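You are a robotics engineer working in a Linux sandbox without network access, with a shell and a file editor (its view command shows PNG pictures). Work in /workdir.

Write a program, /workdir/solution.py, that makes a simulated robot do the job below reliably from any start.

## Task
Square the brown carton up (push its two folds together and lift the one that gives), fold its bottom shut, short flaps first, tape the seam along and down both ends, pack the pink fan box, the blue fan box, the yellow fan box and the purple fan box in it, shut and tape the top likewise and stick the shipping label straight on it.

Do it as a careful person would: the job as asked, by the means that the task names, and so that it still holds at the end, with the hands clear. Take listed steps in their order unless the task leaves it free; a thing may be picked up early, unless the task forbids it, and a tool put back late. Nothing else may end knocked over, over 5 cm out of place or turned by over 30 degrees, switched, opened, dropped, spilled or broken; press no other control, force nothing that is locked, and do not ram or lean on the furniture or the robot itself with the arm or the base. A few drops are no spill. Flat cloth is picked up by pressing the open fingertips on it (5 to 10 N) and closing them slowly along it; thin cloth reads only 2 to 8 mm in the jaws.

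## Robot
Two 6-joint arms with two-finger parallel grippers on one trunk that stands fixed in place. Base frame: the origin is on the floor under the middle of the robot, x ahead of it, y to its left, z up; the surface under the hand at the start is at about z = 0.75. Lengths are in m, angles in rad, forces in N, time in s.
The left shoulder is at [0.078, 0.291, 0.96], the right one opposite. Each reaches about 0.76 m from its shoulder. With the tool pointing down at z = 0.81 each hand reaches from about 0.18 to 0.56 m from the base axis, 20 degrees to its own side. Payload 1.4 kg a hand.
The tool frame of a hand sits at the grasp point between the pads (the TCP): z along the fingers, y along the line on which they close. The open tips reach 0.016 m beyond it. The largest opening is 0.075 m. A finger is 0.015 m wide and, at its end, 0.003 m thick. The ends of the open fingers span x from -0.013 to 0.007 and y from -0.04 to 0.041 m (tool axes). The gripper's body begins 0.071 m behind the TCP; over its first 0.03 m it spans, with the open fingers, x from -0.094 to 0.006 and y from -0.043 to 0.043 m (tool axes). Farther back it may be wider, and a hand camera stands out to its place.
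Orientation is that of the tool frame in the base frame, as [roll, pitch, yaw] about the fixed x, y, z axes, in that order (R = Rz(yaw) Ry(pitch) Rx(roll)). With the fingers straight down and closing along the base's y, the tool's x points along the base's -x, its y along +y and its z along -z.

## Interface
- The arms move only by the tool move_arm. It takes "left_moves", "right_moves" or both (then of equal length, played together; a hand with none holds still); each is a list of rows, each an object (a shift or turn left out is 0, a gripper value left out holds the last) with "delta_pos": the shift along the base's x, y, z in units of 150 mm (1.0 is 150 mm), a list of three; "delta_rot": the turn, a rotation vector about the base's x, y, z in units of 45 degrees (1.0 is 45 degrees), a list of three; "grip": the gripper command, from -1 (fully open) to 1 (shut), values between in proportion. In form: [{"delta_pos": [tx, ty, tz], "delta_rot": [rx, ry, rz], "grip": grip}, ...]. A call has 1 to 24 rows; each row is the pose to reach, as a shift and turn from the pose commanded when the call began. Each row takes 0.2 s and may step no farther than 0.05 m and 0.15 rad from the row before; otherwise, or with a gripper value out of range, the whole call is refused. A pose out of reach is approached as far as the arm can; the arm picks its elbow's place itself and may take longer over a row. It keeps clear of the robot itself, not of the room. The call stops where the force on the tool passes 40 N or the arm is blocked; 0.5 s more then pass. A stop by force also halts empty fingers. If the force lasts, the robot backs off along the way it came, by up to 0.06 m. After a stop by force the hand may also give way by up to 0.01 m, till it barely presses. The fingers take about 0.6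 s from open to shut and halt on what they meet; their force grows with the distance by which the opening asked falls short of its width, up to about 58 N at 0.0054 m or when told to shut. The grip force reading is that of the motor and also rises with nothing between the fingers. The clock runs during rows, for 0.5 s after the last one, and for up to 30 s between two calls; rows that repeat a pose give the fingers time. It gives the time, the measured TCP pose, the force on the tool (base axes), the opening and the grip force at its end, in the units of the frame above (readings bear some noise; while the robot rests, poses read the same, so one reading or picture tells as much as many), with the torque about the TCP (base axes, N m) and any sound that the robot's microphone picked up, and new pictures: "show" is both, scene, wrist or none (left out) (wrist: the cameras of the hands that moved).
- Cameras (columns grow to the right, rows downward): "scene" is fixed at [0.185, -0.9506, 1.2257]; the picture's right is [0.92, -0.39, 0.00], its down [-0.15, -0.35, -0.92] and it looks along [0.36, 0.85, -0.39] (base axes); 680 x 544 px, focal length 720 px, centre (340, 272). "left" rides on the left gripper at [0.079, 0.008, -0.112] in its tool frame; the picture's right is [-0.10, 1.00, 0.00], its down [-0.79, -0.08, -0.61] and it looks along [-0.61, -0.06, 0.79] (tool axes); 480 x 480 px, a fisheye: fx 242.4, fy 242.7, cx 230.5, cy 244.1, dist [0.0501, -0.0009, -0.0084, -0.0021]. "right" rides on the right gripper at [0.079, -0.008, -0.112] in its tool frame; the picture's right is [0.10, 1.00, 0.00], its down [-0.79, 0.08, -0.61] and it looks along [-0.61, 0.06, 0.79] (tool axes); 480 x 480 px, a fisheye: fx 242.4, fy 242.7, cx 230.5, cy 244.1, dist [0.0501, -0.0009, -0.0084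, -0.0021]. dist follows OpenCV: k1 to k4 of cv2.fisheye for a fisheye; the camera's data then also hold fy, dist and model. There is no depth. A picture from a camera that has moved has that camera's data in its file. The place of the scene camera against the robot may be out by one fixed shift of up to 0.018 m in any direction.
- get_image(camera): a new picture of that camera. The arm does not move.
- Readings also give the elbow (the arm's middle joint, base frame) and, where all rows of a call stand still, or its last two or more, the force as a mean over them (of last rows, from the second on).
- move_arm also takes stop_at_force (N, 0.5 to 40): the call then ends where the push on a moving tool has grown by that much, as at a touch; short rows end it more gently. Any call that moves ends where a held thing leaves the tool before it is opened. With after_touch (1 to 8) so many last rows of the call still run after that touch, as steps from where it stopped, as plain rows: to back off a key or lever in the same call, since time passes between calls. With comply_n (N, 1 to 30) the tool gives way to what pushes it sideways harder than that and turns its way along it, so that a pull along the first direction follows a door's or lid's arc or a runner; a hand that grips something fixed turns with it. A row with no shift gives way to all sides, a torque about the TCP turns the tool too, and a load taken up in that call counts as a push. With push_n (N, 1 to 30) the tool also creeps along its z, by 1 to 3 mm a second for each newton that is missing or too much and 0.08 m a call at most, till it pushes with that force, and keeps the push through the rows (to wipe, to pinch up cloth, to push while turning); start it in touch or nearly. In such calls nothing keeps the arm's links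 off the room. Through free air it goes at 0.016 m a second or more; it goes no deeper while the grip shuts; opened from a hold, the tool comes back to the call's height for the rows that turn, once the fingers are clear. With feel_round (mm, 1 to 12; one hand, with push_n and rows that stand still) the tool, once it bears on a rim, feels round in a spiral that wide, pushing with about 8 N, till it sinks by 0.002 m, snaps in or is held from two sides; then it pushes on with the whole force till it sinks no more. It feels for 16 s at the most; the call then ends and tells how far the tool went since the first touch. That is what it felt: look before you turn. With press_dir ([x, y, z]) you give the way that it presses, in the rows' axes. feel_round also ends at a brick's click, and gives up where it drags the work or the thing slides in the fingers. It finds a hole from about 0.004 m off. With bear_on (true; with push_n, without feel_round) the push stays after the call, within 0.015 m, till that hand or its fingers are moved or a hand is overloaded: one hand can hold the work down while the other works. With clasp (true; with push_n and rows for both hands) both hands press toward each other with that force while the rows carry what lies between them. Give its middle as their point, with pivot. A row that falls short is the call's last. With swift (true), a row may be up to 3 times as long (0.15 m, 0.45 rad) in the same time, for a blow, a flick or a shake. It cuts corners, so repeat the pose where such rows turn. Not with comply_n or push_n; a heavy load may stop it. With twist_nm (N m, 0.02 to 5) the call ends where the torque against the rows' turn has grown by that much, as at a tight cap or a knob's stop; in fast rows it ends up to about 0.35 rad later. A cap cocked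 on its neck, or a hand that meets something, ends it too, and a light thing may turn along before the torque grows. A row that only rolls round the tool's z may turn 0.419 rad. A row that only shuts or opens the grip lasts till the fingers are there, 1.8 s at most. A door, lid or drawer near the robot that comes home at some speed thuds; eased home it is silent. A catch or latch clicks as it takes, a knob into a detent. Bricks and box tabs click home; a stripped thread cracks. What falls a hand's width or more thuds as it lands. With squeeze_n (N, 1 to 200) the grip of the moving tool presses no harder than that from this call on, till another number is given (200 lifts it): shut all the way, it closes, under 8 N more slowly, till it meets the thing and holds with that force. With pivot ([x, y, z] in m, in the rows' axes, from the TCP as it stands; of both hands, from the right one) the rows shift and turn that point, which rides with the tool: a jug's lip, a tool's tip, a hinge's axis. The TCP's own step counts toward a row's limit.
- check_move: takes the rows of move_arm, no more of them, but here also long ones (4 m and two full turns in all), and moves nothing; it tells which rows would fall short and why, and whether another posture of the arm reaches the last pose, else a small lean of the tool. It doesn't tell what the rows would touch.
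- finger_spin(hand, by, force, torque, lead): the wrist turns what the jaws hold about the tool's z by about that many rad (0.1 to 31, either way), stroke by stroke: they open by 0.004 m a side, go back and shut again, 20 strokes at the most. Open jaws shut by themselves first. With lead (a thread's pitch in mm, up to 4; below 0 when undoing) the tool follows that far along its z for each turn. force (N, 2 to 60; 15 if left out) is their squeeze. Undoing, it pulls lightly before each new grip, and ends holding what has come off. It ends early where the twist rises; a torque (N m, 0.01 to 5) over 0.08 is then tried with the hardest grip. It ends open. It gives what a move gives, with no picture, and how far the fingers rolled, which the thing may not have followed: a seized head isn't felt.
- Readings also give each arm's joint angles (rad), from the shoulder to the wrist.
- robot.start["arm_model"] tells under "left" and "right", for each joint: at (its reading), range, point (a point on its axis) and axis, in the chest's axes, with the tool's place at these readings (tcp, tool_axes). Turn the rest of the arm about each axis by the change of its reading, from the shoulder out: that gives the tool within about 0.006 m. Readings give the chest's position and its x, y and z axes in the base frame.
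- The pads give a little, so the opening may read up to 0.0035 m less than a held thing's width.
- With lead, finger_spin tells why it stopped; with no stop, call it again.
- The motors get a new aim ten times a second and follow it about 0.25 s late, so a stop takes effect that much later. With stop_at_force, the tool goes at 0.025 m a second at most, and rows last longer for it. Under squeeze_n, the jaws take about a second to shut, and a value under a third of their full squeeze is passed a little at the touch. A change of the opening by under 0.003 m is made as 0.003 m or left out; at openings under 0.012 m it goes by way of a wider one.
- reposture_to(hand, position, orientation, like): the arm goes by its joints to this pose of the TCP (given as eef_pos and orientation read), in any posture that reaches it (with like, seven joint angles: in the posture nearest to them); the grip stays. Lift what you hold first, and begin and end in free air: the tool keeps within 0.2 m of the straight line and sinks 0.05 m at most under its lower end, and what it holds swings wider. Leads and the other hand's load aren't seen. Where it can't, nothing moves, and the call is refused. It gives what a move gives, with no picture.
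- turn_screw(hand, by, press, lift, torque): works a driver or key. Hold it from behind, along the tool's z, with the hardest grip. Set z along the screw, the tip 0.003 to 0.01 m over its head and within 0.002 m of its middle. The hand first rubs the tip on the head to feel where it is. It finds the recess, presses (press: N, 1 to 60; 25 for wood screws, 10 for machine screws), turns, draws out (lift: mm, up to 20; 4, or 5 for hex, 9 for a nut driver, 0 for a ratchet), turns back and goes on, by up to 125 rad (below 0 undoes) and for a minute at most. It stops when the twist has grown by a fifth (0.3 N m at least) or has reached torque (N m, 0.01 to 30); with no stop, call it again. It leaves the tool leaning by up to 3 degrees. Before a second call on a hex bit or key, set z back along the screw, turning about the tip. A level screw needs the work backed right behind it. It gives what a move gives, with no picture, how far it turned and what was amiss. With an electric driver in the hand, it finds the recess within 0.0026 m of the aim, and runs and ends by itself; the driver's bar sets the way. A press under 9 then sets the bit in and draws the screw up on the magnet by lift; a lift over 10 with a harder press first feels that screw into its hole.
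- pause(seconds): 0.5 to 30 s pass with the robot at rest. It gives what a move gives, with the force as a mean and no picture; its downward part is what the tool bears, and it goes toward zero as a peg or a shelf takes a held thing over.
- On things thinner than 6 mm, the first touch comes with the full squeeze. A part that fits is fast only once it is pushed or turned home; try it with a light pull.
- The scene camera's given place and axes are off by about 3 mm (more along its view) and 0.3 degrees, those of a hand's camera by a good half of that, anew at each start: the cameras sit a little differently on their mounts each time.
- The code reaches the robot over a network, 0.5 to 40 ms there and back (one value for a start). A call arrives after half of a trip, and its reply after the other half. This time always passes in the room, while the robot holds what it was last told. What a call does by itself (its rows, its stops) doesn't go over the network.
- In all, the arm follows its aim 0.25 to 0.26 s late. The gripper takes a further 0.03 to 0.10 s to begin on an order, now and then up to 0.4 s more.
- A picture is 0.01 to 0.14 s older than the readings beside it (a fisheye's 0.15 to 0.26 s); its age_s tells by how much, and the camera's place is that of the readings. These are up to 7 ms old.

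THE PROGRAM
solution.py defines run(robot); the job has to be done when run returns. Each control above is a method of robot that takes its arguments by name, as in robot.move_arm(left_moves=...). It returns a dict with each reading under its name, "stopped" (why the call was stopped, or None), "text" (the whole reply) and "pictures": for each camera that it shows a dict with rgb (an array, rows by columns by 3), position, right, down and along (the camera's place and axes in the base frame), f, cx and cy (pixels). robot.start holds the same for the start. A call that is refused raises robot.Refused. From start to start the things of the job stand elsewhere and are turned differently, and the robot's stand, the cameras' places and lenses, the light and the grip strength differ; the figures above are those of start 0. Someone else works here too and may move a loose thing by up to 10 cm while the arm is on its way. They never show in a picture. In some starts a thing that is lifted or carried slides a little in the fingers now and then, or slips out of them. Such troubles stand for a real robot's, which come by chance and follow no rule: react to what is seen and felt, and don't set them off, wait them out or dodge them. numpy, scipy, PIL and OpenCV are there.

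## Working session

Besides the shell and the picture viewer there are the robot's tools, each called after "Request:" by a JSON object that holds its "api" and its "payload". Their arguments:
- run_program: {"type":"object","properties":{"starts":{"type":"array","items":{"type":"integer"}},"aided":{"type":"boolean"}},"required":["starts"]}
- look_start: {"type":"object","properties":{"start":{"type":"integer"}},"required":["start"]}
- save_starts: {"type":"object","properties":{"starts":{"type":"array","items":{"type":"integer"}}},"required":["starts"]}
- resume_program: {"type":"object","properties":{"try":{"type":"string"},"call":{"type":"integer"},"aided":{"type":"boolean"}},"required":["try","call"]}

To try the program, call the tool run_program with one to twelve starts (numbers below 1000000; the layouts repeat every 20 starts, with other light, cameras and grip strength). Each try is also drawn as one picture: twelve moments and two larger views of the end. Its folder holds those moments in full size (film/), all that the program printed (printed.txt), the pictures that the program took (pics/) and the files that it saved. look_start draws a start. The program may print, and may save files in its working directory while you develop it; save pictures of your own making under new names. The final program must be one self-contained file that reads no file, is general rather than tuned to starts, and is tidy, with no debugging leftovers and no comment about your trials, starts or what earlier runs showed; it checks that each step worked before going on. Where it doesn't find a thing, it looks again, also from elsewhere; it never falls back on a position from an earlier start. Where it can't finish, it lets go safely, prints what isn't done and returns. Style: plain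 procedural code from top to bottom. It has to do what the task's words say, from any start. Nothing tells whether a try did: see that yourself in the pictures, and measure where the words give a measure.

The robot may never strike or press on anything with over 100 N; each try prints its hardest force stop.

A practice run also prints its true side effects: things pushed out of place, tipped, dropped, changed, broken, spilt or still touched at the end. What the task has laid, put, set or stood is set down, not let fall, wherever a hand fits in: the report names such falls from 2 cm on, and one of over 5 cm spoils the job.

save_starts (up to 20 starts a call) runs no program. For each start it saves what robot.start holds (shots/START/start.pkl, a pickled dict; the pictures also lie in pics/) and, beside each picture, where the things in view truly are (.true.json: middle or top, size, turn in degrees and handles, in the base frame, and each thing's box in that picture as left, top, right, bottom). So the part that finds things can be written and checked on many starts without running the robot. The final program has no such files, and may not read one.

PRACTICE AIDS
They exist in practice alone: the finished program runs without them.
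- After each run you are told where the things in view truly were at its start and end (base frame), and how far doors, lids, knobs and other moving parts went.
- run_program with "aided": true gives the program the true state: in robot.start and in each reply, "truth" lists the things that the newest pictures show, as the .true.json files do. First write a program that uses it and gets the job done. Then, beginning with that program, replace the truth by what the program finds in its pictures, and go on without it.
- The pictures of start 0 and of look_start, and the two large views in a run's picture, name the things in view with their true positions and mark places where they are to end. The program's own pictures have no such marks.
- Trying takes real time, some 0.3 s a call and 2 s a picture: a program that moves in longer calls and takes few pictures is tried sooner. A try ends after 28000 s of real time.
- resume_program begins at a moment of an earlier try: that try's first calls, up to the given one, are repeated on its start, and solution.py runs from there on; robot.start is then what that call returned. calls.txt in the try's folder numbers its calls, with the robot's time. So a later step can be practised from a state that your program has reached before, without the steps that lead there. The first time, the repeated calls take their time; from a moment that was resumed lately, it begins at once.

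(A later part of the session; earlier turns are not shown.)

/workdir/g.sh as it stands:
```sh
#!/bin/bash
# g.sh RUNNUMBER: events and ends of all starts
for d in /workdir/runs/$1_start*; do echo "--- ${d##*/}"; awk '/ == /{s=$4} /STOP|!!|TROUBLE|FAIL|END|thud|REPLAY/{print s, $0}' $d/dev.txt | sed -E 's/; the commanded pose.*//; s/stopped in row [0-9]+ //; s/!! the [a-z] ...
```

Request:
{"api": "run_program", "payload": {"starts": [183,191,185,186,188,190,192,193,195,197,198,199], "aided": true}}

```text
start 183: the program ran to its end; ended at 1612 s after 835 calls; force stops 0; side effects: none; picture: runs/073_start183/film.png
truly, at the start (base frame, m): brown carton middle [0.302, -0.025, 0.752], turned -81.0 degrees; pink fan box middle [0.255, 0.201, 0.77], turned -3.0 degrees; brown carton inside top [0.258, -0.032, 0.838], turned -81.0 degrees; blue fan box middle [0.261, 0.283, 0.77], turned -5.0 degrees; yellow fan box middle [0.488, 0.164, 0.77], turned -15.0 degrees; purple fan box middle [0.53, 0.025, 0.77], turned -88.0 degrees; shipping label middle [0.54, -0.253, 0.825], turned -91.0 degrees; brown carton front bottom flap middle [0.209, -0.039, 0.752], turned to 0.0 degrees (shut 90.0, open 0.0); brown carton left bottom flap middle [0.208, -0.004, 0.759], turned to 0.0 degrees (shut 90.0, open 0.0); brown carton left wall middle [0.297, 0.01, 0.759], turned to 2.0 degrees (shut 90.0, open 0.0); brown carton back bottom flap middle [0.236, -0.207, 0.762], turned to 0.0 degrees (shut 90.0, open 0.0); brown carton back wall middle [0.329, -0.192, 0.762], turned to 178.0 degrees (shut 90.0, open 0.0); brown carton front top flap middle [0.395, -0.01, 0.752], turned to 0.0 degrees (shut 90.0, open 0.0); brown carton left top flap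 middle [0.386, 0.024, 0.759], turned to 0.0 degrees (shut 90.0, open 0.0); brown carton right bottom flap middle [0.245, -0.241, 0.755], turned to -0.0 degrees (shut 90.0, open 0.0); brown carton right wall middle [0.334, -0.227, 0.755], turned to 2.0 degrees (shut 90.0, open 0.0)
truly, at the end (base frame, m): brown carton middle [0.349, -0.113, 0.802], turned 140.0 degrees; shipping label middle [0.428, -0.011, 0.855], turned -130.0 degrees; red tape gun middle [0.33, -0.394, 0.779], turned 14.0 degrees; small black plug middle [0.269, -0.664, 0.754], turned 0.0 degrees; small white plug middle [0.313, -0.664, 0.754], turned 0.0 degrees; small pink plug middle [0.225, -0.664, 0.754], turned 0.0 degrees; small purple plug middle [0.357, -0.664, 0.754], turned 0.0 degrees; white test fan middle [0.498, -0.66, 0.804], turned -180.0 degrees; label feeder middle [0.566, -0.254, 0.787], turned -91.0 degrees; brown carton front top flap middle [0.376, -0.08, 0.853], turned to 90.0 degrees (shut 90.0, open 0.0); pink test fan middle [0.498, -0.736, 0.804], turned -180.0 degrees; brown carton left top flap middle [0.461, -0.096, 0.849], turned to 89.8 degrees (shut 90.0, open 0.0); brown carton left wall middle [0.496, -0.122, 0.802], turned to 87.7 degrees (shut 90.0, open 0.0)
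truly, parts that move: brown carton front bottom flap turns from 90 (shut) to 0 (open) degrees: 0 at the start, 0 to 90.4 on the way, 90 at the end; brown carton left bottom flap turns from 90 (shut) to 0 (open) degrees: 0 at the start, 0 to 144.3 on the way, 89.7 at the end; brown carton left wall turns from 90 (shut) to 0 (open) degrees: 2 at the start, 2 to 135 on the way, 87.7 at the end; brown carton back bottom flap turns from 90 (shut) to 0 (open) degrees: 0 at the start, -0.3 to 90.5 on the way, 90 at the end; brown carton back wall turns from 90 (shut) to 0 (open) degrees: 178 at the start, 45 to 178 on the way, 92.3 at the end; brown carton front top flap turns from 90 (shut) to 0 (open) degrees: 0 at the start, -108.8 to 90.3 on the way, 90 at the end; brown carton left top flap turns from 90 (shut) to 0 (open) degrees: 0 at the start, 0 to 97.5 on the way, 89.8 at the end; brown carton right bottom flap turns from 90 (shut) to 0 (open) degrees: -0 at the start, -0 to 165.6 on the way, 89.7 at the end
Trouble: failed to move the left arm

start 191: the program ran to its end; ended at 1706 s after 866 calls; force stops 0; side effects: none; picture: runs/073_start191/film.png
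truly, at the start (base frame, m): brown carton middle [0.409, 0.025, 0.752], turned -57.0 degrees; pink fan box middle [0.342, 0.241, 0.77], turned 30.0 degrees; brown carton inside top [0.371, 0.001, 0.838], turned -57.0 degrees; blue fan box middle [0.366, 0.363, 0.77], turned -3.0 degrees; yellow fan box middle [0.633, 0.202, 0.77], turned -143.0 degrees; purple fan box middle [0.509, 0.319, 0.77], turned 3.0 degrees; shipping label middle [0.743, -0.209, 0.825], turned -74.0 degrees; brown carton left bottom flap middle [0.314, 0.006, 0.759], turned to 0.0 degrees (shut 90.0, open 0.0); brown carton front bottom flap middle [0.33, -0.026, 0.752], turned to 0.0 degrees (shut 90.0, open 0.0); brown carton left wall middle [0.39, 0.055, 0.759], turned to 2.0 degrees (shut 90.0, open 0.0); brown carton back bottom flap middle [0.422, -0.169, 0.762], turned to 0.0 degrees (shut 90.0, open 0.0); brown carton right bottom flap middle [0.444, -0.196, 0.755], turned to -0.0 degrees (shut 90.0, open 0.0); brown carton back wall middle [0.501, -0.118, 0.762], turned to 178.0 degrees (shut 90.0, open 0.0); brown carton left top flap middle [0.466, 0.103, 0.759], turned to 0.0 degrees (shut 90.0, open 0.0); brown carton front top flap middle [0.488, 0.076, 0.752], turned to 0.0 degrees (shut 90.0, open 0.0); brown carton back top flap middle [0.58, -0.067, 0.762], turned to 0.0 degrees (shut 90.0, open 0.0)
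truly, at the end (base frame, m): brown carton middle [0.344, -0.217, 0.802], turned 129.0 degrees; brown carton inside top [0.411, -0.162, 0.758], turned 129.0 degrees; shipping label middle [0.446, -0.125, 0.855], turned -141.0 degrees; small pink plug middle [0.325, -0.614, 0.754], turned 0.0 degrees; small black plug middle [0.369, -0.614, 0.754], turned 0.0 degrees; red tape gun middle [0.473, -0.394, 0.779], turned 26.0 degrees; brown carton front top flap middle [0.377, -0.19, 0.853], turned to 90.1 degrees (shut 90.0, open 0.0); small white plug middle [0.413, -0.614, 0.754], turned 0.0 degrees; brown carton left top flap middle [0.458, -0.222, 0.849], turned to 89.8 degrees (shut 90.0, open 0.0); small purple plug middle [0.457, -0.614, 0.754], turned 0.0 degrees; brown carton left wall middle [0.486, -0.254, 0.802], turned to 87.7 degrees (shut 90.0, open 0.0); brown carton front bottom flap middle [0.377, -0.19, 0.752], turned to 90.0 degrees (shut 90.0, open 0.0); brown carton back top flap middle [0.441, -0.13, 0.853], turned to 90.1 degrees (shut 90.0, open 0.0); brown carton right top flap middle [0.361, -0.098, 0.849], turned to 90.2 degrees (shut 90.0, open 0.0); white test fan middle [0.598, -0.61, 0.804], turned -180.0 degrees; brown carton right wall middle [0.333, -0.065, 0.802], turned to 87.7 degrees (shut 90.0, open 0.0)
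truly, parts that move: brown carton left bottom flap turns from 90 (shut) to 0 (open) degrees: 0 at the start, 0 to 148.4 on the way, 89.8 at the end; brown carton front bottom flap turns from 90 (shut) to 0 (open) degrees: 0 at the start, 0 to 90.3 on the way, 90 at the end; brown carton left wall turns from 90 (shut) to 0 (open) degrees: 2 at the start, 2 to 134.6 on the way, 87.7 at the end; brown carton back bottom flap turns from 90 (shut) to 0 (open) degrees: 0 at the start, 0 to 90.5 on the way, 90 at the end; brown carton right bottom flap turns from 90 (shut) to 0 (open) degrees: -0 at the start, -0 to 167 on the way, 89.7 at the end; brown carton back wall turns from 90 (shut) to 0 (open) degrees: 178 at the start, 45.4 to 178 on the way, 92.3 at the end; brown carton left top flap turns from 90 (shut) to 0 (open) degrees: 0 at the start, 0 to 97.5 on the way, 89.8 at the end; brown carton front top flap turns from 90 (shut) to 0 (open) degrees: 0 at the start, -108.1 to 90.3 on the way, 90.1 at the end

start 185: the program ran to its end; ended at 1759 s after 908 calls; force stops 0; side effects: none; picture: runs/073_start185/film.png
truly, at the start (base frame, m): brown carton middle [0.377, -0.138, 0.752], turned -82.0 degrees; pink fan box middle [0.515, 0.05, 0.77], turned 14.0 degrees; brown carton inside top [0.333, -0.144, 0.838], turned -82.0 degrees; blue fan box middle [0.485, 0.15, 0.77], turned -15.0 degrees; yellow fan box middle [0.674, 0.089, 0.77], turned -117.0 degrees; purple fan box middle [0.676, -0.098, 0.77], turned 100.0 degrees; shipping label middle [0.782, -0.406, 0.825], turned -110.0 degrees; brown carton back bottom flap middle [0.306, -0.319, 0.762], turned to 0.0 degrees (shut 90.0, open 0.0); brown carton front bottom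 flap middle [0.284, -0.15, 0.752], turned to 0.0 degrees (shut 90.0, open 0.0); brown carton back wall middle [0.399, -0.306, 0.762], turned to 178.0 degrees (shut 90.0, open 0.0); brown carton left bottom flap middle [0.283, -0.115, 0.759], turned to 0.0 degrees (shut 90.0, open 0.0); brown carton left wall middle [0.372, -0.103, 0.759], turned to 2.0 degrees (shut 90.0, open 0.0); brown carton right bottom flap middle [0.315, -0.353, 0.755], turned to -0.0 degrees (shut 90.0, open 0.0); brown carton right wall middle [0.404, -0.341, 0.755], turned to 2.0 degrees (shut 90.0, open 0.0); brown carton back top flap middle [0.492, -0.294, 0.762], turned to 0.0 degrees (shut 90.0, open 0.0); brown carton front top flap middle [0.47, -0.125, 0.752], turned to 0.0 degrees (shut 90.0, open 0.0)
truly, at the end (base frame, m): brown carton middle [0.351, -0.229, 0.802], turned 131.0 degrees; shipping label middle [0.378, -0.206, 0.855], turned -139.0 degrees; brown carton front top flap middle [0.384, -0.2, 0.853], turned to 90.1 degrees (shut 90.0, open 0.0); brown carton left top flap middle [0.465, -0.23, 0.849], turned to 89.9 degrees (shut 90.0, open 0.0); brown carton left wall middle [0.495, -0.262, 0.802], turned to 87.7 degrees (shut 90.0, open 0.0); brown carton front bottom flap middle [0.384, -0.2, 0.752], turned to 90.0 degrees (shut 90.0, open 0.0); brown carton right top flap middle [0.365, -0.109, 0.849], turned to 89.9 degrees (shut 90.0, open 0.0); brown carton back top flap middle [0.446, -0.138, 0.853], turned to 90.0 degrees (shut 90.0, open 0.0); brown carton right wall middle [0.335, -0.077, 0.802], turned to 87.7 degrees (shut 90.0, open 0.0); red tape gun middle [0.575, -0.647, 0.779], turned 49.0 degrees; brown carton back wall middle [0.479, -0.11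, 0.802], turned to 92.3 degrees (shut 90.0, open 0.0)
truly, parts that move: brown carton back bottom flap turns from 90 (shut) to 0 (open) degrees: 0 at the start, -2 to 90.5 on the way, 90 at the end; brown carton front bottom flap turns from 90 (shut) to 0 (open) degrees: 0 at the start, -1.8 to 90.4 on the way, 90 at the end; brown carton back wall turns from 90 (shut) to 0 (open) degrees: 178 at the start, 45 to 178 on the way, 92.3 at the end; brown carton left bottom flap turns from 90 (shut) to 0 (open) degrees: 0 at the start, 0 to 145.1 on the way, 89.7 at the end; brown carton left wall turns from 90 (shut) to 0 (open) degrees: 2 at the start, 2 to 135 on the way, 87.7 at the end; brown carton right bottom flap turns from 90 (shut) to 0 (open) degrees: -0 at the start, -0 to 166.4 on the way, 89.7 at the end; brown carton right wall turns from 90 (shut) to 0 (open) degrees: 2 at the start, 2 to 135 on the way, 87.7 at the end; brown carton back top flap turns from 90 (shut) to 0 (open) degrees: 0 at the start, -1.4 to 90.3 on the way, 90 at the end
Trouble: failed to find the blue box
Trouble: there is no room to put the gun back
Trouble: there is no room to put the gun back
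Trouble: there is no room to put the gun back

start 186: the program ran to its end; ended at 1572 s after 789 calls; force stops 0; side effects: none; picture: runs/073_start186/film.png
truly, at the start (base frame, m): brown carton middle [0.337, -0.079, 0.752], turned -85.0 degrees; pink fan box middle [0.331, 0.144, 0.77], turned -5.0 degrees; brown carton inside top [0.292, -0.082, 0.838], turned -85.0 degrees; blue fan box middle [0.328, 0.228, 0.77], turned -10.0 degrees; yellow fan box middle [0.494, 0.122, 0.77], turned -5.0 degrees; purple fan box middle [0.477, 0.219, 0.77], turned -3.0 degrees; shipping label middle [0.64, -0.327, 0.825], turned -85.0 degrees; brown carton front bottom flap middle [0.243, -0.087, 0.752], turned to 0.0 degrees (shut 90.0, open 0.0); brown carton back wall middle [0.351, -0.248, 0.762], turned to 178.0 degrees (shut 90.0, open 0.0); brown carton back bottom flap middle [0.257, -0.256, 0.762], turned to 0.0 degrees (shut 90.0, open 0.0); brown carton left wall middle [0.334, -0.044, 0.759], turned to 2.0 degrees (shut 90.0, open 0.0); brown carton left bottom flap middle [0.244, -0.051, 0.759], turned to 0.0 degrees (shut 90.0, open 0.0); brown carton front top flap middle [0.43, -0.071, 0.752], turned to 0.0 degrees (shut 90.0, open 0.0); brown carton back top flap middle [0.444, -0.24, 0.762], turned to 0.0 degrees (shut 90.0, open 0.0); brown carton left top flap middle [0.423, -0.036, 0.759], turned to 0.0 degrees (shut 90.0, open 0.0); red tape gun middle [0.398, -0.455, 0.779], turned 17.0 degrees
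truly, at the end (base frame, m): brown carton middle [0.356, -0.226, 0.802], turned 129.0 degrees; brown carton inside top [0.424, -0.172, 0.758], turned 129.0 degrees; shipping label middle [0.456, -0.137, 0.855], turned -141.0 degrees; red tape gun middle [0.397, -0.46, 0.779], turned 20.0 degrees; brown carton front top flap middle [0.39, -0.199, 0.853], turned to 90.1 degrees (shut 90.0, open 0.0); brown carton left top flap middle [0.47, -0.231, 0.849], turned to 89.8 degrees (shut 90.0, open 0.0); brown carton left wall middle [0.498, -0.264, 0.802], turned to 87.7 degrees (shut 90.0, open 0.0); small pink plug middle [0.275, -0.714, 0.754], turned 0.0 degrees; small black plug middle [0.319, -0.714, 0.754], turned 0.0 degrees; small white plug middle [0.363, -0.714, 0.754], turned 0.0 degrees; brown carton front bottom flap middle [0.39, -0.199, 0.752], turned to 90.0 degrees (shut 90.0, open 0.0); small purple plug middle [0.407, -0.714, 0.754], turned 0.0 degrees; brown carton back top flap middle [0.454, -0.139, 0.853], turned to 90.1 degrees (shut 90.0, open 0.0); brown carton right top flap middle [0.373, -0.107, 0.849], turned to 90.0 degrees (shut 90.0, open 0.0); brown carton right wall middle [0.345, -0.074, 0.802], turned to 87.7 degrees (shut 90.0, open 0.0); white test fan middle [0.548, -0.71, 0.804], turned -180.0 degrees
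truly, parts that move: brown carton front bottom flap turns from 90 (shut) to 0 (open) degrees: 0 at the start, -4.2 to 90.4 on the way, 90 at the end; brown carton back wall turns from 90 (shut) to 0 (open) degrees: 178 at the start, 45 to 178 on the way, 92.3 at the end; brown carton back bottom flap turns from 90 (shut) to 0 (open) degrees: 0 at the start, -3.7 to 90.5 on the way, 90 at the end; brown carton left wall turns from 90 (shut) to 0 (open) degrees: 2 at the start, 2 to 135 on the way, 87.7 at the end; brown carton left bottom flap turns from 90 (shut) to 0 (open) degrees: 0 at the start, 0 to 147.9 on the way, 89.7 at the end; brown carton front top flap turns from 90 (shut) to 0 (open) degrees: 0 at the start, -107.3 to 90.3 on the way, 90.1 at the end; brown carton back top flap turns from 90 (shut) to 0 (open) degrees: 0 at the start, -0.2 to 90.3 on the way, 90.1 at the end; brown carton left top flap turns from 90 (shut) to 0 (open) degrees: 0 at the start, 0 to 97.5 on the way, 89.8 at the end

start 188: the program ran to its end; ended at 1559 s after 784 calls; force stops 0; side effects: none; picture: runs/073_start188/film.png
truly, at the start (base frame, m): brown carton middle [0.349, -0.012, 0.752], turned -78.0 degrees; pink fan box middle [0.429, 0.197, 0.77], turned -18.0 degrees; brown carton inside top [0.305, -0.022, 0.838], turned -78.0 degrees; blue fan box middle [0.363, 0.296, 0.77], turned -176.0 degrees; yellow fan box middle [0.627, 0.143, 0.77], turned -168.0 degrees; purple fan box middle [0.585, 0.262, 0.77], turned 5.0 degrees; shipping label middle [0.737, -0.292, 0.825], turned -122.0 degrees; brown carton left bottom flap middle [0.254, 0.003, 0.759], turned to 0.0 degrees (shut 90.0, open 0.0); brown carton front bottom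 flap middle [0.257, -0.032, 0.752], turned to 0.0 degrees (shut 90.0, open 0.0); brown carton left wall middle [0.342, 0.022, 0.759], turned to 2.0 degrees (shut 90.0, open 0.0); brown carton back bottom flap middle [0.293, -0.198, 0.762], turned to 0.0 degrees (shut 90.0, open 0.0); brown carton back wall middle [0.385, -0.178, 0.762], turned to 178.0 degrees (shut 90.0, open 0.0); brown carton left top flap middle [0.429, 0.041, 0.759], turned to 0.0 degrees (shut 90.0, open 0.0); brown carton right bottom flap middle [0.305, -0.231, 0.755], turned to -0.0 degrees (shut 90.0, open 0.0); brown carton front top flap middle [0.441, 0.008, 0.752], turned to 0.0 degrees (shut 90.0, open 0.0); brown carton right wall middle [0.393, -0.213, 0.755], turned to 2.0 degrees (shut 90.0, open 0.0)
truly, at the end (base frame, m): brown carton middle [0.329, -0.229, 0.802], turned 131.0 degrees; shipping label middle [0.356, -0.201, 0.855], turned -139.0 degrees; brown carton front top flap middle [0.361, -0.2, 0.853], turned to 90.2 degrees (shut 90.0, open 0.0); red tape gun middle [0.472, -0.47, 0.779], turned 4.0 degrees; brown carton left top flap middle [0.443, -0.229, 0.849], turned to 89.9 degrees (shut 90.0, open 0.0); small pink plug middle [0.325, -0.664, 0.754], turned 0.0 degrees; small black plug middle [0.369, -0.664, 0.754], turned 0.0 degrees; brown carton left wall middle [0.473, -0.26, 0.802], turned to 87.7 degrees (shut 90.0, open 0.0); small white plug middle [0.413, -0.664, 0.754], turned 0.0 degrees; brown carton front bottom flap middle [0.361, -0.2, 0.752], turned to 90.0 degrees (shut 90.0, open 0.0); small purple plug middle [0.457, -0.664, 0.754], turned 0.0 degrees; brown carton back top flap middle [0.423, -0.137, 0.853], turned to 90.0 degrees (shut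 90.0, open 0.0); brown carton right top flap middle [0.341, -0.109, 0.849], turned to 90.4 degrees (shut 90.0, open 0.0); brown carton right wall middle [0.311, -0.077, 0.802], turned to 87.7 degrees (shut 90.0, open 0.0); brown carton back wall middle [0.455, -0.109, 0.802], turned to 92.3 degrees (shut 90.0, open 0.0)
truly, parts that move: brown carton left bottom flap turns from 90 (shut) to 0 (open) degrees: 0 at the start, 0 to 149.9 on the way, 89.7 at the end; brown carton front bottom flap turns from 90 (shut) to 0 (open) degrees: 0 at the start, -3.2 to 90.4 on the way, 90 at the end; brown carton left wall turns from 90 (shut) to 0 (open) degrees: 2 at the start, 2 to 135 on the way, 87.7 at the end; brown carton back bottom flap turns from 90 (shut) to 0 (open) degrees: 0 at the start, -3.2 to 90.5 on the way, 90 at the end; brown carton back wall turns from 90 (shut) to 0 (open) degrees: 178 at the start, 45 to 178 on the way, 92.3 at the end; brown carton left top flap turns from 90 (shut) to 0 (open) degrees: 0 at the start, 0 to 97.5 on the way, 89.9 at the end; brown carton right bottom flap turns from 90 (shut) to 0 (open) degrees: -0 at the start, -0 to 162.3 on the way, 89.7 at the end; brown carton front top flap turns from 90 (shut) to 0 (open) degrees: 0 at the start, -107.2 to 90.3 on the way, 90.2 at the end

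start 190: the program ran to its end; ended at 1676 s after 813 calls; force stops 0; side effects: none; picture: runs/073_start190/film.png
truly, at the start (base frame, m): brown carton middle [0.421, -0.031, 0.752], turned -96.0 degrees; pink fan box middle [0.337, 0.195, 0.77], turned 4.0 degrees; brown carton inside top [0.376, -0.026, 0.838], turned -96.0 degrees; blue fan box middle [0.51, 0.237, 0.77], turned 23.0 degrees; yellow fan box middle [0.634, 0.054, 0.77], turned -28.0 degrees; purple fan box middle [0.65, 0.192, 0.77], turned 79.0 degrees; shipping label middle [0.716, -0.307, 0.825], turned -120.0 degrees; brown carton left bottom flap middle [0.335, 0.013, 0.759], turned to 0.0 degrees (shut 90.0, open 0.0); brown carton front bottom flap middle [0.327, -0.022, 0.752], turned to 0.0 degrees (shut 90.0, open 0.0); brown carton left wall middle [0.424, 0.004, 0.759], turned to 2.0 degrees (shut 90.0, open 0.0); red tape gun middle [0.473, -0.44, 0.779], turned -2.0 degrees; small pink plug middle [0.325, -0.664, 0.754], turned 0.0 degrees; small black plug middle [0.369, -0.664, 0.754], turned 0.0 degrees; brown carton right bottom flap middle [0.311, -0.226, 0.755], turned to -0.0 degrees (shut 90.0, open 0.0); brown carton left top flap middle [0.514, -0.005, 0.759], turned to 0.0 degrees (shut 90.0, open 0.0); small white plug middle [0.413, -0.664, 0.754], turned 0.0 degrees
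truly, at the end (base frame, m): brown carton middle [0.326, -0.219, 0.802], turned 128.0 degrees; brown carton inside top [0.394, -0.165, 0.758], turned 128.0 degrees; shipping label middle [0.411, -0.148, 0.855], turned -143.0 degrees; brown carton front top flap middle [0.36, -0.192, 0.853], turned to 90.0 degrees (shut 90.0, open 0.0); red tape gun middle [0.472, -0.439, 0.779], turned -1.0 degrees; brown carton left top flap middle [0.44, -0.225, 0.849], turned to 89.9 degrees (shut 90.0, open 0.0); small pink plug middle [0.325, -0.664, 0.754], turned 0.0 degrees; brown carton left wall middle [0.468, -0.258, 0.802], turned to 87.8 degrees (shut 90.0, open 0.0); small black plug middle [0.369, -0.664, 0.754], turned 0.0 degrees; small white plug middle [0.413, -0.664, 0.754], turned 0.0 degrees; brown carton front bottom flap middle [0.36, -0.192, 0.752], turned to 90.0 degrees (shut 90.0, open 0.0); small purple plug middle [0.457, -0.664, 0.754], turned 0.0 degrees; brown carton back top flap middle [0.425, -0.133, 0.853], turned to 90.2 degrees (shut 90.0, open 0.0); brown carton right top flap middle [0.345, -0.1, 0.849], turned to 90.6 degrees (shut 90.0, open 0.0); brown carton back bottom flap middle [0.425, -0.133, 0.752], turned to 90.0 degrees (shut 90.0, open 0.0); brown carton right wall middle [0.317, -0.067, 0.802], turned to 87.8 degrees (shut 90.0, open 0.0)
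truly, parts that move: brown carton left bottom flap turns from 90 (shut) to 0 (open) degrees: 0 at the start, 0 to 149.7 on the way, 89.7 at the end; brown carton front bottom flap turns from 90 (shut) to 0 (open) degrees: 0 at the start, -2 to 90.4 on the way, 90 at the end; brown carton left wall turns from 90 (shut) to 0 (open) degrees: 2 at the start, 2 to 134.9 on the way, 87.8 at the end; brown carton right bottom flap turns from 90 (shut) to 0 (open) degrees: -0 at the start, -0 to 161.7 on the way, 89.7 at the end; brown carton left top flap turns from 90 (shut) to 0 (open) degrees: 0 at the start, 0 to 97.5 on the way, 89.9 at the end; brown carton right wall turns from 90 (shut) to 0 (open) degrees: 2 at the start, 2 to 134.9 on the way, 87.8 at the end; brown carton back bottom flap turns from 90 (shut) to 0 (open) degrees: 0 at the start, -2.4 to 90.5 on the way, 90 at the end; brown carton back wall turns from 90 (shut) to 0 (open) degrees: 178 at the start, 45.1 to 178 on the way, 92.2 at the end

start 192: the program ran to its end; ended at 1602 s after 775 calls; force stops 0; side effects: none; picture: runs/073_start192/film.png
truly, at the start (base frame, m): brown carton middle [0.317, -0.084, 0.752], turned -86.0 degrees; pink fan box middle [0.533, 0.001, 0.77], turned -136.0 degrees; brown carton inside top [0.273, -0.087, 0.838], turned -86.0 degrees; blue fan box middle [0.269, 0.178, 0.77], turned -11.0 degrees; yellow fan box middle [0.519, -0.176, 0.77], turned 111.0 degrees; purple fan box middle [0.45, 0.177, 0.77], turned 40.0 degrees; shipping label middle [0.598, -0.394, 0.825], turned -85.0 degrees; brown carton back wall middle [0.328, -0.254, 0.762], turned to 178.0 degrees (shut 90.0, open 0.0); brown carton back bottom flap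 middle [0.234, -0.26, 0.762], turned to 0.0 degrees (shut 90.0, open 0.0); brown carton back top flap middle [0.421, -0.248, 0.762], turned to 0.0 degrees (shut 90.0, open 0.0); brown carton left wall middle [0.315, -0.049, 0.759], turned to 2.0 degrees (shut 90.0, open 0.0); brown carton left bottom flap middle [0.225, -0.055, 0.759], turned to 0.0 degrees (shut 90.0, open 0.0); brown carton front bottom flap middle [0.224, -0.09, 0.752], turned to 0.0 degrees (shut 90.0, open 0.0); brown carton left top flap middle [0.405, -0.044, 0.759], turned to 0.0 degrees (shut 90.0, open 0.0); brown carton front top flap middle [0.411, -0.079, 0.752], turned to 0.0 degrees (shut 90.0, open 0.0); red tape gun middle [0.354, -0.534, 0.779], turned 22.0 degrees
truly, at the end (base frame, m): brown carton middle [0.338, -0.219, 0.802], turned 130.0 degrees; brown carton inside top [0.405, -0.163, 0.758], turned 130.0 degrees; shipping label middle [0.438, -0.129, 0.855], turned -140.0 degrees; red tape gun middle [0.357, -0.534, 0.779], turned 25.0 degrees; brown carton front top flap middle [0.371, -0.191, 0.853], turned to 90.0 degrees (shut 90.0, open 0.0); brown carton left top flap middle [0.452, -0.222, 0.849], turned to 89.8 degrees (shut 90.0, open 0.0); brown carton left wall middle [0.481, -0.255, 0.802], turned to 87.7 degrees (shut 90.0, open 0.0); brown carton back top flap middle [0.434, -0.131, 0.853], turned to 90.1 degrees (shut 90.0, open 0.0); brown carton right top flap middle [0.354, -0.099, 0.849], turned to 90.2 degrees (shut 90.0, open 0.0); small black plug middle [0.269, -0.764, 0.754], turned 0.0 degrees; small white plug middle [0.313, -0.764, 0.754], turned 0.0 degrees; small pink plug middle [0.225, -0.764, 0.754], turned 0.0 degrees; small purple plug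 middle [0.357, -0.764, 0.754], turned 0.0 degrees; label feeder middle [0.623, -0.392, 0.787], turned -85.0 degrees; brown carton right wall middle [0.325, -0.067, 0.802], turned to 87.7 degrees (shut 90.0, open 0.0); brown carton back wall middle [0.468, -0.103, 0.802], turned to 92.3 degrees (shut 90.0, open 0.0)
truly, parts that move: brown carton back wall turns from 90 (shut) to 0 (open) degrees: 178 at the start, 45 to 178 on the way, 92.3 at the end; brown carton back bottom flap turns from 90 (shut) to 0 (open) degrees: 0 at the start, 0 to 90.5 on the way, 90 at the end; brown carton back top flap turns from 90 (shut) to 0 (open) degrees: 0 at the start, -1.1 to 90.3 on the way, 90.1 at the end; brown carton left wall turns from 90 (shut) to 0 (open) degrees: 2 at the start, 2 to 135 on the way, 87.7 at the end; brown carton left bottom flap turns from 90 (shut) to 0 (open) degrees: 0 at the start, 0 to 149.2 on the way, 89.7 at the end; brown carton front bottom flap turns from 90 (shut) to 0 (open) degrees: 0 at the start, 0 to 90.4 on the way, 90 at the end; brown carton left top flap turns from 90 (shut) to 0 (open) degrees: 0 at the start, 0 to 97.5 on the way, 89.8 at the end; brown carton front top flap turns from 90 (shut) to 0 (open) degrees: 0 at the start, -105 to 90.3 on the way, 90 at the end

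start 193: the program ran to its end; ended at 1655 s after 818 calls; force stops 0; side effects: none; picture: runs/073_start193/film.png
truly, at the start (base frame, m): brown carton middle [0.343, -0.151, 0.752], turned -102.0 degrees; pink fan box middle [0.369, 0.044, 0.77], turned -9.0 degrees; brown carton inside top [0.299, -0.142, 0.838], turned -102.0 degrees; blue fan box middle [0.404, 0.143, 0.77], turned -7.0 degrees; yellow fan box middle [0.589, -0.082, 0.77], turned -64.0 degrees; purple fan box middle [0.556, 0.098, 0.77], turned 167.0 degrees; shipping label middle [0.64, -0.422, 0.825], turned -95.0 degrees; brown carton back wall middle [0.308, -0.317, 0.762], turned to 178.0 degrees (shut 90.0, open 0.0); brown carton back top flap middle [0.4, -0.336, 0.762], turned to 0.0 degrees (shut 90.0, open 0.0); brown carton back bottom flap middle [0.216, -0.298, 0.762], turned to 0.0 degrees (shut 90.0, open 0.0); brown carton front top flap middle [0.434, -0.17, 0.752], turned to 0.0 degrees (shut 90.0, open 0.0); brown carton left wall middle [0.35, -0.117, 0.759], turned to 2.0 degrees (shut 90.0, open 0.0); brown carton left top flap middle [0.438, -0.135, 0.759], turned to 0.0 degrees (shut 90.0, open 0.0); brown carton front bottom flap middle [0.251, -0.132, 0.752], turned to 0.0 degrees (shut 90.0, open 0.0); brown carton left bottom flap middle [0.262, -0.098, 0.759], turned to 0.0 degrees (shut 90.0, open 0.0); red tape gun middle [0.407, -0.541, 0.779], turned -2.0 degrees
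truly, at the end (base frame, m): brown carton middle [0.34, -0.226, 0.802], turned 132.0 degrees; brown carton inside top [0.404, -0.168, 0.758], turned 132.0 degrees; shipping label middle [0.369, -0.191, 0.855], turned -138.0 degrees; red tape gun middle [0.403, -0.54, 0.779], turned 0.0 degrees; brown carton front top flap middle [0.372, -0.197, 0.853], turned to 90.2 degrees (shut 90.0, open 0.0); brown carton left top flap middle [0.454, -0.225, 0.849], turned to 89.9 degrees (shut 90.0, open 0.0); brown carton left wall middle [0.484, -0.255, 0.802], turned to 87.7 degrees (shut 90.0, open 0.0); brown carton front bottom flap middle [0.372, -0.197, 0.752], turned to 90.0 degrees (shut 90.0, open 0.0); brown carton back top flap middle [0.432, -0.134, 0.853], turned to 90.0 degrees (shut 90.0, open 0.0); brown carton right top flap middle [0.35, -0.106, 0.849], turned to 90.1 degrees (shut 90.0, open 0.0); brown carton right wall middle [0.32, -0.075, 0.802], turned to 87.7 degrees (shut 90.0, open 0.0); small pink plug middle [0.275, -0.814, 0.754], turned 0.0 degrees; small black plug middle [0.319, -0.814, 0.754], turned 0.0 degrees; brown carton back wall middle [0.464, -0.104, 0.802], turned to 92.3 degrees (shut 90.0, open 0.0); small white plug middle [0.363, -0.814, 0.754], turned 0.0 degrees; label feeder middle [0.666, -0.425, 0.787], turned -95.0 degrees
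truly, parts that move: brown carton back wall turns from 90 (shut) to 0 (open) degrees: 178 at the start, 45 to 178 on the way, 92.3 at the end; brown carton back top flap turns from 90 (shut) to 0 (open) degrees: 0 at the start, -0.6 to 90.3 on the way, 90 at the end; brown carton back bottom flap turns from 90 (shut) to 0 (open) degrees: 0 at the start, -1.7 to 90.5 on the way, 90 at the end; brown carton front top flap turns from 90 (shut) to 0 (open) degrees: 0 at the start, -105.1 to 90.3 on the way, 90.2 at the end; brown carton left wall turns from 90 (shut) to 0 (open) degrees: 2 at the start, 2 to 135 on the way, 87.7 at the end; brown carton left top flap turns from 90 (shut) to 0 (open) degrees: 0 at the start, 0 to 97.4 on the way, 89.9 at the end; brown carton front bottom flap turns from 90 (shut) to 0 (open) degrees: 0 at the start, -1.5 to 90.3 on the way, 90 at the end; brown carton left bottom flap turns from 90 (shut) to 0 (open) degrees: 0 at the start, 0 to 148.3 on the way, 89.7 at the end

start 195: the program ran to its end; ended at 1607 s after 800 calls; force stops 0; side effects: none; picture: runs/073_start195/film.png
truly, at the start (base frame, m): pink fan box middle [0.405, 0.237, 0.77], turned -152.0 degrees; brown carton inside top [0.43, 0.055, 0.838], turned -90.0 degrees; blue fan box middle [0.446, 0.362, 0.77], turned 12.0 degrees; yellow fan box middle [0.711, 0.179, 0.77], turned 86.0 degrees; purple fan box middle [0.664, 0.316, 0.77], turned -2.0 degrees; shipping label middle [0.73, -0.23, 0.825], turned -90.0 degrees; brown carton back bottom flap middle [0.381, -0.115, 0.762], turned to 0.0 degrees (shut 90.0, open 0.0); brown carton front bottom flap middle [0.381, 0.055, 0.752], turned to 0.0 degrees (shut 90.0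, open 0.0); brown carton right bottom flap middle [0.385, -0.15, 0.755], turned to -0.0 degrees (shut 90.0, open 0.0); brown carton left bottom flap middle [0.385, 0.09, 0.759], turned to 0.0 degrees (shut 90.0, open 0.0); brown carton back wall middle [0.475, -0.115, 0.762], turned to 178.0 degrees (shut 90.0, open 0.0); brown carton right wall middle [0.475, -0.15, 0.755], turned to 2.0 degrees (shut 90.0, open 0.0); brown carton left wall middle [0.475, 0.09, 0.759], turned to 2.0 degrees (shut 90.0, open 0.0); brown carton left top flap middle [0.565, 0.09, 0.759], turned to 0.0 degrees (shut 90.0, open 0.0); brown carton back top flap middle [0.569, -0.115, 0.762], turned to 0.0 degrees (shut 90.0, open 0.0); brown carton front top flap middle [0.569, 0.055, 0.752], turned to 0.0 degrees (shut 90.0, open 0.0)
truly, at the end (base frame, m): brown carton middle [0.368, -0.219, 0.802], turned 132.0 degrees; shipping label middle [0.462, -0.133, 0.855], turned -138.0 degrees; small pink plug middle [0.375, -0.614, 0.754], turned 0.0 degrees; brown carton front top flap middle [0.401, -0.19, 0.853], turned to 90.1 degrees (shut 90.0, open 0.0); small black plug middle [0.419, -0.614, 0.754], turned 0.0 degrees; brown carton left top flap middle [0.484, -0.218, 0.849], turned to 89.9 degrees (shut 90.0, open 0.0); red tape gun middle [0.509, -0.378, 0.779], turned 13.0 degrees; small white plug middle [0.463, -0.614, 0.754], turned 0.0 degrees; brown carton left wall middle [0.514, -0.25, 0.802], turned to 89.0 degrees (shut 90.0, open 0.0); small purple plug middle [0.507, -0.614, 0.754], turned 0.0 degrees; brown carton front bottom flap middle [0.401, -0.19, 0.752], turned to 90.0 degrees (shut 90.0, open 0.0); brown carton right top flap middle [0.38, -0.101, 0.849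], turned to 90.6 degrees (shut 90.0, open 0.0); brown carton back top flap middle [0.464, -0.129, 0.853], turned to 90.1 degrees (shut 90.0, open 0.0); brown carton right wall middle [0.351, -0.069, 0.802], turned to 89.0 degrees (shut 90.0, open 0.0); brown carton back wall middle [0.496, -0.1, 0.802], turned to 91.0 degrees (shut 90.0, open 0.0)
truly, parts that move: brown carton back bottom flap turns from 90 (shut) to 0 (open) degrees: 0 at the start, -1.2 to 90.6 on the way, 90 at the end; brown carton front bottom flap turns from 90 (shut) to 0 (open) degrees: 0 at the start, -1.1 to 90.6 on the way, 90 at the end; brown carton right bottom flap turns from 90 (shut) to 0 (open) degrees: -0 at the start, -0 to 167.1 on the way, 89.7 at the end; brown carton left bottom flap turns from 90 (shut) to 0 (open) degrees: 0 at the start, 0 to 144.4 on the way, 89.7 at the end; brown carton back wall turns from 90 (shut) to 0 (open) degrees: 178 at the start, 46.1 to 178 on the way, 91 at the end; brown carton right wall turns from 90 (shut) to 0 (open) degrees: 2 at the start, 2 to 133.9 on the way, 89 at the end; brown carton left wall turns from 90 (shut) to 0 (open) degrees: 2 at the start, 2 to 133.9 on the way, 89 at the end; brown carton left top flap turns from 90 (shut) to 0 (open) degrees: 0 at the start, 0 to 97.5 on the way, 89.9 at the end

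start 197: the program ran to its end; ended at 1583 s after 807 calls; force stops 0; side effects: none; picture: runs/073_start197/film.png
truly, at the start (base frame, m): brown carton middle [0.421, -0.143, 0.752], turned -82.0 degrees; pink fan box middle [0.435, 0.083, 0.77], turned -5.0 degrees; brown carton inside top [0.377, -0.15, 0.838], turned -82.0 degrees; blue fan box middle [0.376, 0.214, 0.77], turned -5.0 degrees; yellow fan box middle [0.582, 0.151, 0.77], turned 157.0 degrees; purple fan box middle [0.635, -0.125, 0.77], turned -67.0 degrees; shipping label middle [0.713, -0.403, 0.825], turned -116.0 degrees; brown carton left bottom flap middle [0.327, -0.121, 0.759], turned to 0.0 degrees (shut 90.0, open 0.0); brown carton front bottom flap middle [0.328, -0.156, 0.752], turned to 0.0 degrees (shut 90.0, open 0.0); brown carton left wall middle [0.416, -0.108, 0.759], turned to 2.0 degrees (shut 90.0, open 0.0); brown carton back bottom flap middle [0.352, -0.325, 0.762], turned to 0.0 degrees (shut 90.0, open 0.0); brown carton back wall middle [0.445, -0.311, 0.762], turned to 178.0 degrees (shut 90.0, open 0.0); brown carton right bottom flap middle [0.361, -0.359, 0.755], turned to -0.0 degrees (shut 90.0, open 0.0); brown carton left top flap middle [0.505, -0.096, 0.759], turned to 0.0 degrees (shut 90.0, open 0.0); brown carton front top flap middle [0.514, -0.13, 0.752], turned to 0.0 degrees (shut 90.0, open 0.0); brown carton right wall middle [0.45, -0.346, 0.755], turned to 2.0 degrees (shut 90.0, open 0.0)
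truly, at the end (base frame, m): brown carton middle [0.344, -0.206, 0.802], turned 130.0 degrees; brown carton inside top [0.41, -0.15, 0.758], turned 130.0 degrees; shipping label middle [0.369, -0.185, 0.855], turned -141.0 degrees; red tape gun middle [0.441, -0.546, 0.779], turned 25.0 degrees; brown carton front top flap middle [0.377, -0.178, 0.853], turned to 90.1 degrees (shut 90.0, open 0.0); brown carton left top flap middle [0.457, -0.208, 0.849], turned to 89.9 degrees (shut 90.0, open 0.0); brown carton left wall middle [0.486, -0.24, 0.802], turned to 87.7 degrees (shut 90.0, open 0.0); brown carton front bottom flap middle [0.377, -0.178, 0.752], turned to 90.0 degrees (shut 90.0, open 0.0); brown carton back top flap middle [0.439, -0.117, 0.853], turned to 90.0 degrees (shut 90.0, open 0.0); brown carton right top flap middle [0.358, -0.086, 0.849], turned to 89.9 degrees (shut 90.0, open 0.0); small pink plug middle [0.325, -0.764, 0.754], turned 0.0 degrees; small black plug middle [0.369, -0.764, 0.754], turned 0.0 degrees; small white plug middle [0.413, -0.764, 0.754], turned 0.0 degrees; small purple plug middle [0.457, -0.764, 0.754], turned 0.0 degrees; brown carton right wall middle [0.33, -0.054, 0.802], turned to 87.7 degrees (shut 90.0, open 0.0); brown carton back wall middle [0.472, -0.089, 0.802], turned to 92.3 degrees (shut 90.0, open 0.0)
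truly, parts that move: brown carton left bottom flap turns from 90 (shut) to 0 (open) degrees: 0 at the start, 0 to 148.6 on the way, 89.7 at the end; brown carton front bottom flap turns from 90 (shut) to 0 (open) degrees: 0 at the start, -3.4 to 90.3 on the way, 90 at the end; brown carton left wall turns from 90 (shut) to 0 (open) degrees: 2 at the start, 2 to 134.8 on the way, 87.7 at the end; brown carton back bottom flap turns from 90 (shut) to 0 (open) degrees: 0 at the start, -3.6 to 90.4 on the way, 90 at the end; brown carton back wall turns from 90 (shut) to 0 (open) degrees: 178 at the start, 45.2 to 178 on the way, 92.3 at the end; brown carton right bottom flap turns from 90 (shut) to 0 (open) degrees: -0 at the start, -0 to 158.6 on the way, 89.7 at the end; brown carton left top flap turns from 90 (shut) to 0 (open) degrees: 0 at the start, 0 to 97.4 on the way, 89.9 at the end; brown carton front top flap turns from 90 (shut) to 0 (open) degrees: 0 at the start, -109.2 to 90.3 on the way, 90.1 at the end

start 198: the program ran to its end; ended at 1693 s after 904 calls; force stops 0; side effects: none; picture: runs/073_start198/film.png
truly, at the start (base frame, m): brown carton middle [0.504, -0.059, 0.752], turned -98.0 degrees; pink fan box middle [0.441, 0.166, 0.77], turned -164.0 degrees; brown carton inside top [0.46, -0.053, 0.838], turned -98.0 degrees; blue fan box middle [0.393, 0.29, 0.77], turned -27.0 degrees; yellow fan box middle [0.643, 0.158, 0.77], turned -1.0 degrees; purple fan box middle [0.604, 0.262, 0.77], turned -163.0 degrees; shipping label middle [0.75, -0.229, 0.825], turned -98.0 degrees; brown carton back bottom flap middle [0.388, -0.215, 0.762], turned to 0.0 degrees (shut 90.0, open 0.0); brown carton front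 bottom flap middle [0.411, -0.047, 0.752], turned to 0.0 degrees (shut 90.0, open 0.0); brown carton left bottom flap middle [0.42, -0.012, 0.759], turned to 0.0 degrees (shut 90.0, open 0.0); brown carton back wall middle [0.481, -0.228, 0.762], turned to 178.0 degrees (shut 90.0, open 0.0); brown carton left wall middle [0.509, -0.025, 0.759], turned to 2.0 degrees (shut 90.0, open 0.0); brown carton back top flap middle [0.574, -0.24, 0.762], turned to 0.0 degrees (shut 90.0, open 0.0); brown carton front top flap middle [0.597, -0.072, 0.752], turned to 0.0 degrees (shut 90.0, open 0.0); brown carton left top flap middle [0.598, -0.037, 0.759], turned to 0.0 degrees (shut 90.0, open 0.0)
truly, at the end (base frame, m): brown carton middle [0.307, -0.177, 0.802], turned 143.0 degrees; pink fan box middle [0.42, -0.152, 0.777], turned -123.0 degrees; blue fan box middle [0.364, -0.115, 0.773], turned 54.0 degrees; yellow fan box middle [0.33, -0.06, 0.777], turned 54.0 degrees; purple fan box middle [0.393, -0.128, 0.816], turned -133.0 degrees; shipping label middle [0.75, -0.229, 0.825], turned -98.0 degrees; brown carton back top flap middle [0.426, -0.013, 0.885], turned to -41.6 degrees (shut 90.0, open 0.0); brown carton right top flap middle [0.294, -0.059, 0.859], turned to 76.4 degrees (shut 90.0, open 0.0); brown carton left top flap middle [0.43, -0.161, 0.879], turned to 46.5 degrees (shut 90.0, open 0.0); brown carton front top flap middle [0.296, -0.193, 0.892], turned to -26.4 degrees (shut 90.0, open 0.0); brown carton back wall middle [0.409, -0.036, 0.802], turned to 90.9 degrees (shut 90.0, open 0.0); red tape gun middle [0.54, -0.488, 0.779], turned 35.0 degrees; brown carton right wall middle [0.26, -0.034, 0.802], turned to 89.1 degrees (shut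 90.0, open 0.0); brown carton left wall middle [0.456, -0.179, 0.802], turned to 89.1 degrees (shut 90.0, open 0.0); brown carton right bottom flap middle [0.295, -0.059, 0.755], turned to 89.7 degrees (shut 90.0, open 0.0); brown carton back bottom flap middle [0.383, -0.071, 0.752], turned to 90.0 degrees (shut 90.0, open 0.0)
truly, parts that move: brown carton back bottom flap turns from 90 (shut) to 0 (open) degrees: 0 at the start, 0 to 90.6 on the way, 90 at the end; brown carton front bottom flap turns from 90 (shut) to 0 (open) degrees: 0 at the start, 0 to 90.4 on the way, 90 at the end; brown carton left bottom flap turns from 90 (shut) to 0 (open) degrees: 0 at the start, 0 to 143.9 on the way, 89.7 at the end; brown carton back wall turns from 90 (shut) to 0 (open) degrees: 178 at the start, 45.9 to 178 on the way, 90.9 at the end; brown carton left wall turns from 90 (shut) to 0 (open) degrees: 2 at the start, 2 to 134.1 on the way, 89.1 at the end; brown carton back top flap turns from 90 (shut) to 0 (open) degrees: 0 at the start, -105.1 to 6.7 on the way, -41.6 at the end; brown carton front top flap turns from 90 (shut) to 0 (open) degrees: 0 at the start, -109.3 to 3.4 on the way, -26.4 at the end; brown carton left top flap turns from 90 (shut) to 0 (open) degrees: 0 at the start, 0 to 97.7 on the way, 46.5 at the end
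Trouble: a flap does not follow the fingers
Trouble: failed to make the tape stick
Trouble: failed to move the left arm
Trouble: failed to make the tape stick

start 199: the program ran to its end; ended at 1515 s after 740 calls; force stops 0; side effects: none; picture: runs/073_start199/film.png
truly, at the start (base frame, m): brown carton middle [0.325, -0.095, 0.752], turned -90.0 degrees; pink fan box middle [0.282, 0.074, 0.77], turned 167.0 degrees; brown carton inside top [0.28, -0.095, 0.838], turned -90.0 degrees; blue fan box middle [0.254, 0.203, 0.77], turned 163.0 degrees; yellow fan box middle [0.529, -0.123, 0.77], turned 62.0 degrees; purple fan box middle [0.445, 0.185, 0.77], turned 3.0 degrees; shipping label middle [0.58, -0.38, 0.825], turned -90.0 degrees; red tape gun middle [0.359, -0.526, 0.779], turned 10.0 degrees; brown carton left wall middle [0.325, -0.06, 0.759], turned to 2.0 degrees (shut 90.0, open 0.0); brown carton left bottom flap middle [0.235, -0.06, 0.759], turned to 0.0 degrees (shut 90.0, open 0.0); brown carton right bottom flap middle [0.235, -0.3, 0.755], turned to -0.0 degrees (shut 90.0, open 0.0); brown carton left top flap middle [0.415, -0.06, 0.759], turned to 0.0 degrees (shut 90.0, open 0.0); brown carton back bottom flap middle [0.231, -0.265, 0.762], turned to 0.0 degrees (shut 90.0, open 0.0); brown carton front bottom flap middle [0.231, -0.095, 0.752], turned to 0.0 degrees (shut 90.0, open 0.0); brown carton back wall middle [0.325, -0.265, 0.762], turned to 178.0 degrees (shut 90.0, open 0.0); brown carton front top flap middle [0.419, -0.095, 0.752], turned to 0.0 degrees (shut 90.0, open 0.0)
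truly, at the end (base frame, m): brown carton middle [0.339, -0.221, 0.802], turned 131.0 degrees; brown carton inside top [0.404, -0.164, 0.758], turned 131.0 degrees; shipping label middle [0.436, -0.127, 0.855], turned -138.0 degrees; red tape gun middle [0.365, -0.529, 0.779], turned 12.0 degrees; brown carton front top flap middle [0.371, -0.193, 0.853], turned to 90.1 degrees (shut 90.0, open 0.0); brown carton left top flap middle [0.453, -0.222, 0.849], turned to 89.8 degrees (shut 90.0, open 0.0); brown carton left wall middle [0.482, -0.253, 0.802], turned to 87.7 degrees (shut 90.0, open 0.0); brown carton front bottom flap middle [0.371, -0.193, 0.752], turned to 90.0 degrees (shut 90.0, open 0.0); brown carton back top flap middle [0.432, -0.13, 0.853], turned to 90.1 degrees (shut 90.0, open 0.0); brown carton right top flap middle [0.351, -0.101, 0.849], turned to 90.5 degrees (shut 90.0, open 0.0); label feeder middle [0.606, -0.38, 0.787], turned -90.0 degrees; small black plug middle [0.269, -0.764, 0.754], turned 0.0 degrees; small white plug middle [0.313, -0.764, 0.754], turned 0.0 degrees; small pink plug middle [0.225, -0.764, 0.754], turned 0.0 degrees; small purple plug middle [0.357, -0.764, 0.754], turned 0.0 degrees; brown carton right wall middle [0.321, -0.07, 0.802], turned to 87.7 degrees (shut 90.0, open 0.0)
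truly, parts that move: brown carton left wall turns from 90 (shut) to 0 (open) degrees: 2 at the start, 2 to 135 on the way, 87.7 at the end; brown carton left bottom flap turns from 90 (shut) to 0 (open) degrees: 0 at the start, 0 to 148.4 on the way, 89.7 at the end; brown carton right bottom flap turns from 90 (shut) to 0 (open) degrees: -0 at the start, -0 to 163.9 on the way, 89.7 at the end; brown carton left top flap turns from 90 (shut) to 0 (open) degrees: 0 at the start, 0 to 97.5 on the way, 89.8 at the end; brown carton back bottom flap turns from 90 (shut) to 0 (open) degrees: 0 at the start, -1.4 to 90.4 on the way, 90 at the end; brown carton front bottom flap turns from 90 (shut) to 0 (open) degrees: 0 at the start, -1.1 to 90.3 on the way, 90 at the end; brown carton back wall turns from 90 (shut) to 0 (open) degrees: 178 at the start, 45 to 178 on the way, 92.3 at the end; brown carton front top flap turns from 90 (shut) to 0 (open) degrees: 0 at the start, -108.6 to 90.3 on the way, 90.1 at the end
```

```bash
cd /workdir; ./g.sh 073 14 | grep -v "END t" | cut -c1-190; grep -h "^#[0-9]* tape" runs/073*/dev.txt | cut -d' ' -f3,4 | sort | uniq -c | tr '\n' ';'
```

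```text
--- 073_start183
splay_near_flap #352 !! left hand ou arm can: row 17 (row 17: the arm would meet the other arm; short by 0.012 m and 0.017 rad)
splay_near_flap #354 !! left hand ou e arm can: row 2 (row 2: the arm would meet the other arm; short by 0.014 m and 0.035 rad)
splay_near_flap #356 !! left hand ou e arm can: row 2 (row 2: the arm would meet the other arm; short by 0.013 m and 0.035 rad)
splay_near_flap #358 !! left hand ou e arm can: row 2 (row 2: the arm would meet the other arm; short by 0.014 m and 0.035 rad)
splay_near_flap #359 TROUBLE failed to move the left arm splay_near_flap:2014 reach_flaps:1562 travel:472
splay_near_flap #362 !! left hand ou the arm can: row 6 (row 6: the arm would meet the other arm; short by 0.006 m and 0.0 rad)
splay_near_flap #364 !! right hand o e arm can: row 1 (row 1: the arm would meet the other arm; short by 0.004 m and 0.017 rad)
pack_boxes #463 STOP (left hand): the held thing left the tool
seal #670 STOP (right hand): the held thing left the tool
--- 073_start185
pack_boxes #363 STOP (right hand): the held thing left the tool
pack_boxes #426 TROUBLE failed to find the blue box pack_boxes:2087 pack:2068 shift_box:1998 move_box:1984 relocate:1187 fetch:1094 find_again:1054
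seal #755 STOP (right hand): the held thing left the tool
seal #755 heard thud
put_gun_back #773 TROUBLE there is no room to put the gun back put_gun_back:1904
put_gun_back #792 TROUBLE there is no room to put the gun back put_gun_back:1904
put_gun_back #811 TROUBLE there is no room to put the gun back put_gun_back:1904
lay_label #854 !! SLOW 64
--- 073_start186
lay_label #735 !! SLOW 155
--- 073_start188
--- 073_start190
--- 073_start191
lay_label #794 !! right forearm leant on something, up to 4 N
--- 073_start192
--- 073_start193
pack_boxes #504 STOP (right hand): the held thing left the tool
pack_boxes #545 STOP (left hand): the held thing left the tool
--- 073_start195
lay_label #747 !! SLOW 109
--- 073_start197
lay_label #737 !! right forearm leant on something, up to 4 N
--- 073_start198
ready_table #93 STOP (right hand): the held thing left the tool
shut_top #594 TROUBLE a flap does not follow the fingers shut_top:1684 fold:1583
seal #734 TROUBLE failed to make the tape stick seal:1887 tape_seam:1836 roll_on_end:1792
seal #771 TROUBLE failed to move the left arm seal:1883 to_work:1485 turn_carton:1464 carry_carton:1440 travel:472
seal #876 TROUBLE failed to make the tape stick seal:1887 tape_seam:1836 roll_on_end:1792
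seal #904 FAIL
--- 073_start199
pack_boxes #403 STOP (left hand): the held thing left the tool
pack_boxes #491 STOP (left hand): the held thing left the tool
     23 left 100;     22 right 100;      8 right 12;      1 right 25;      1 right 6;      1 right 62;      1 right 94;     23 seam 100;
```

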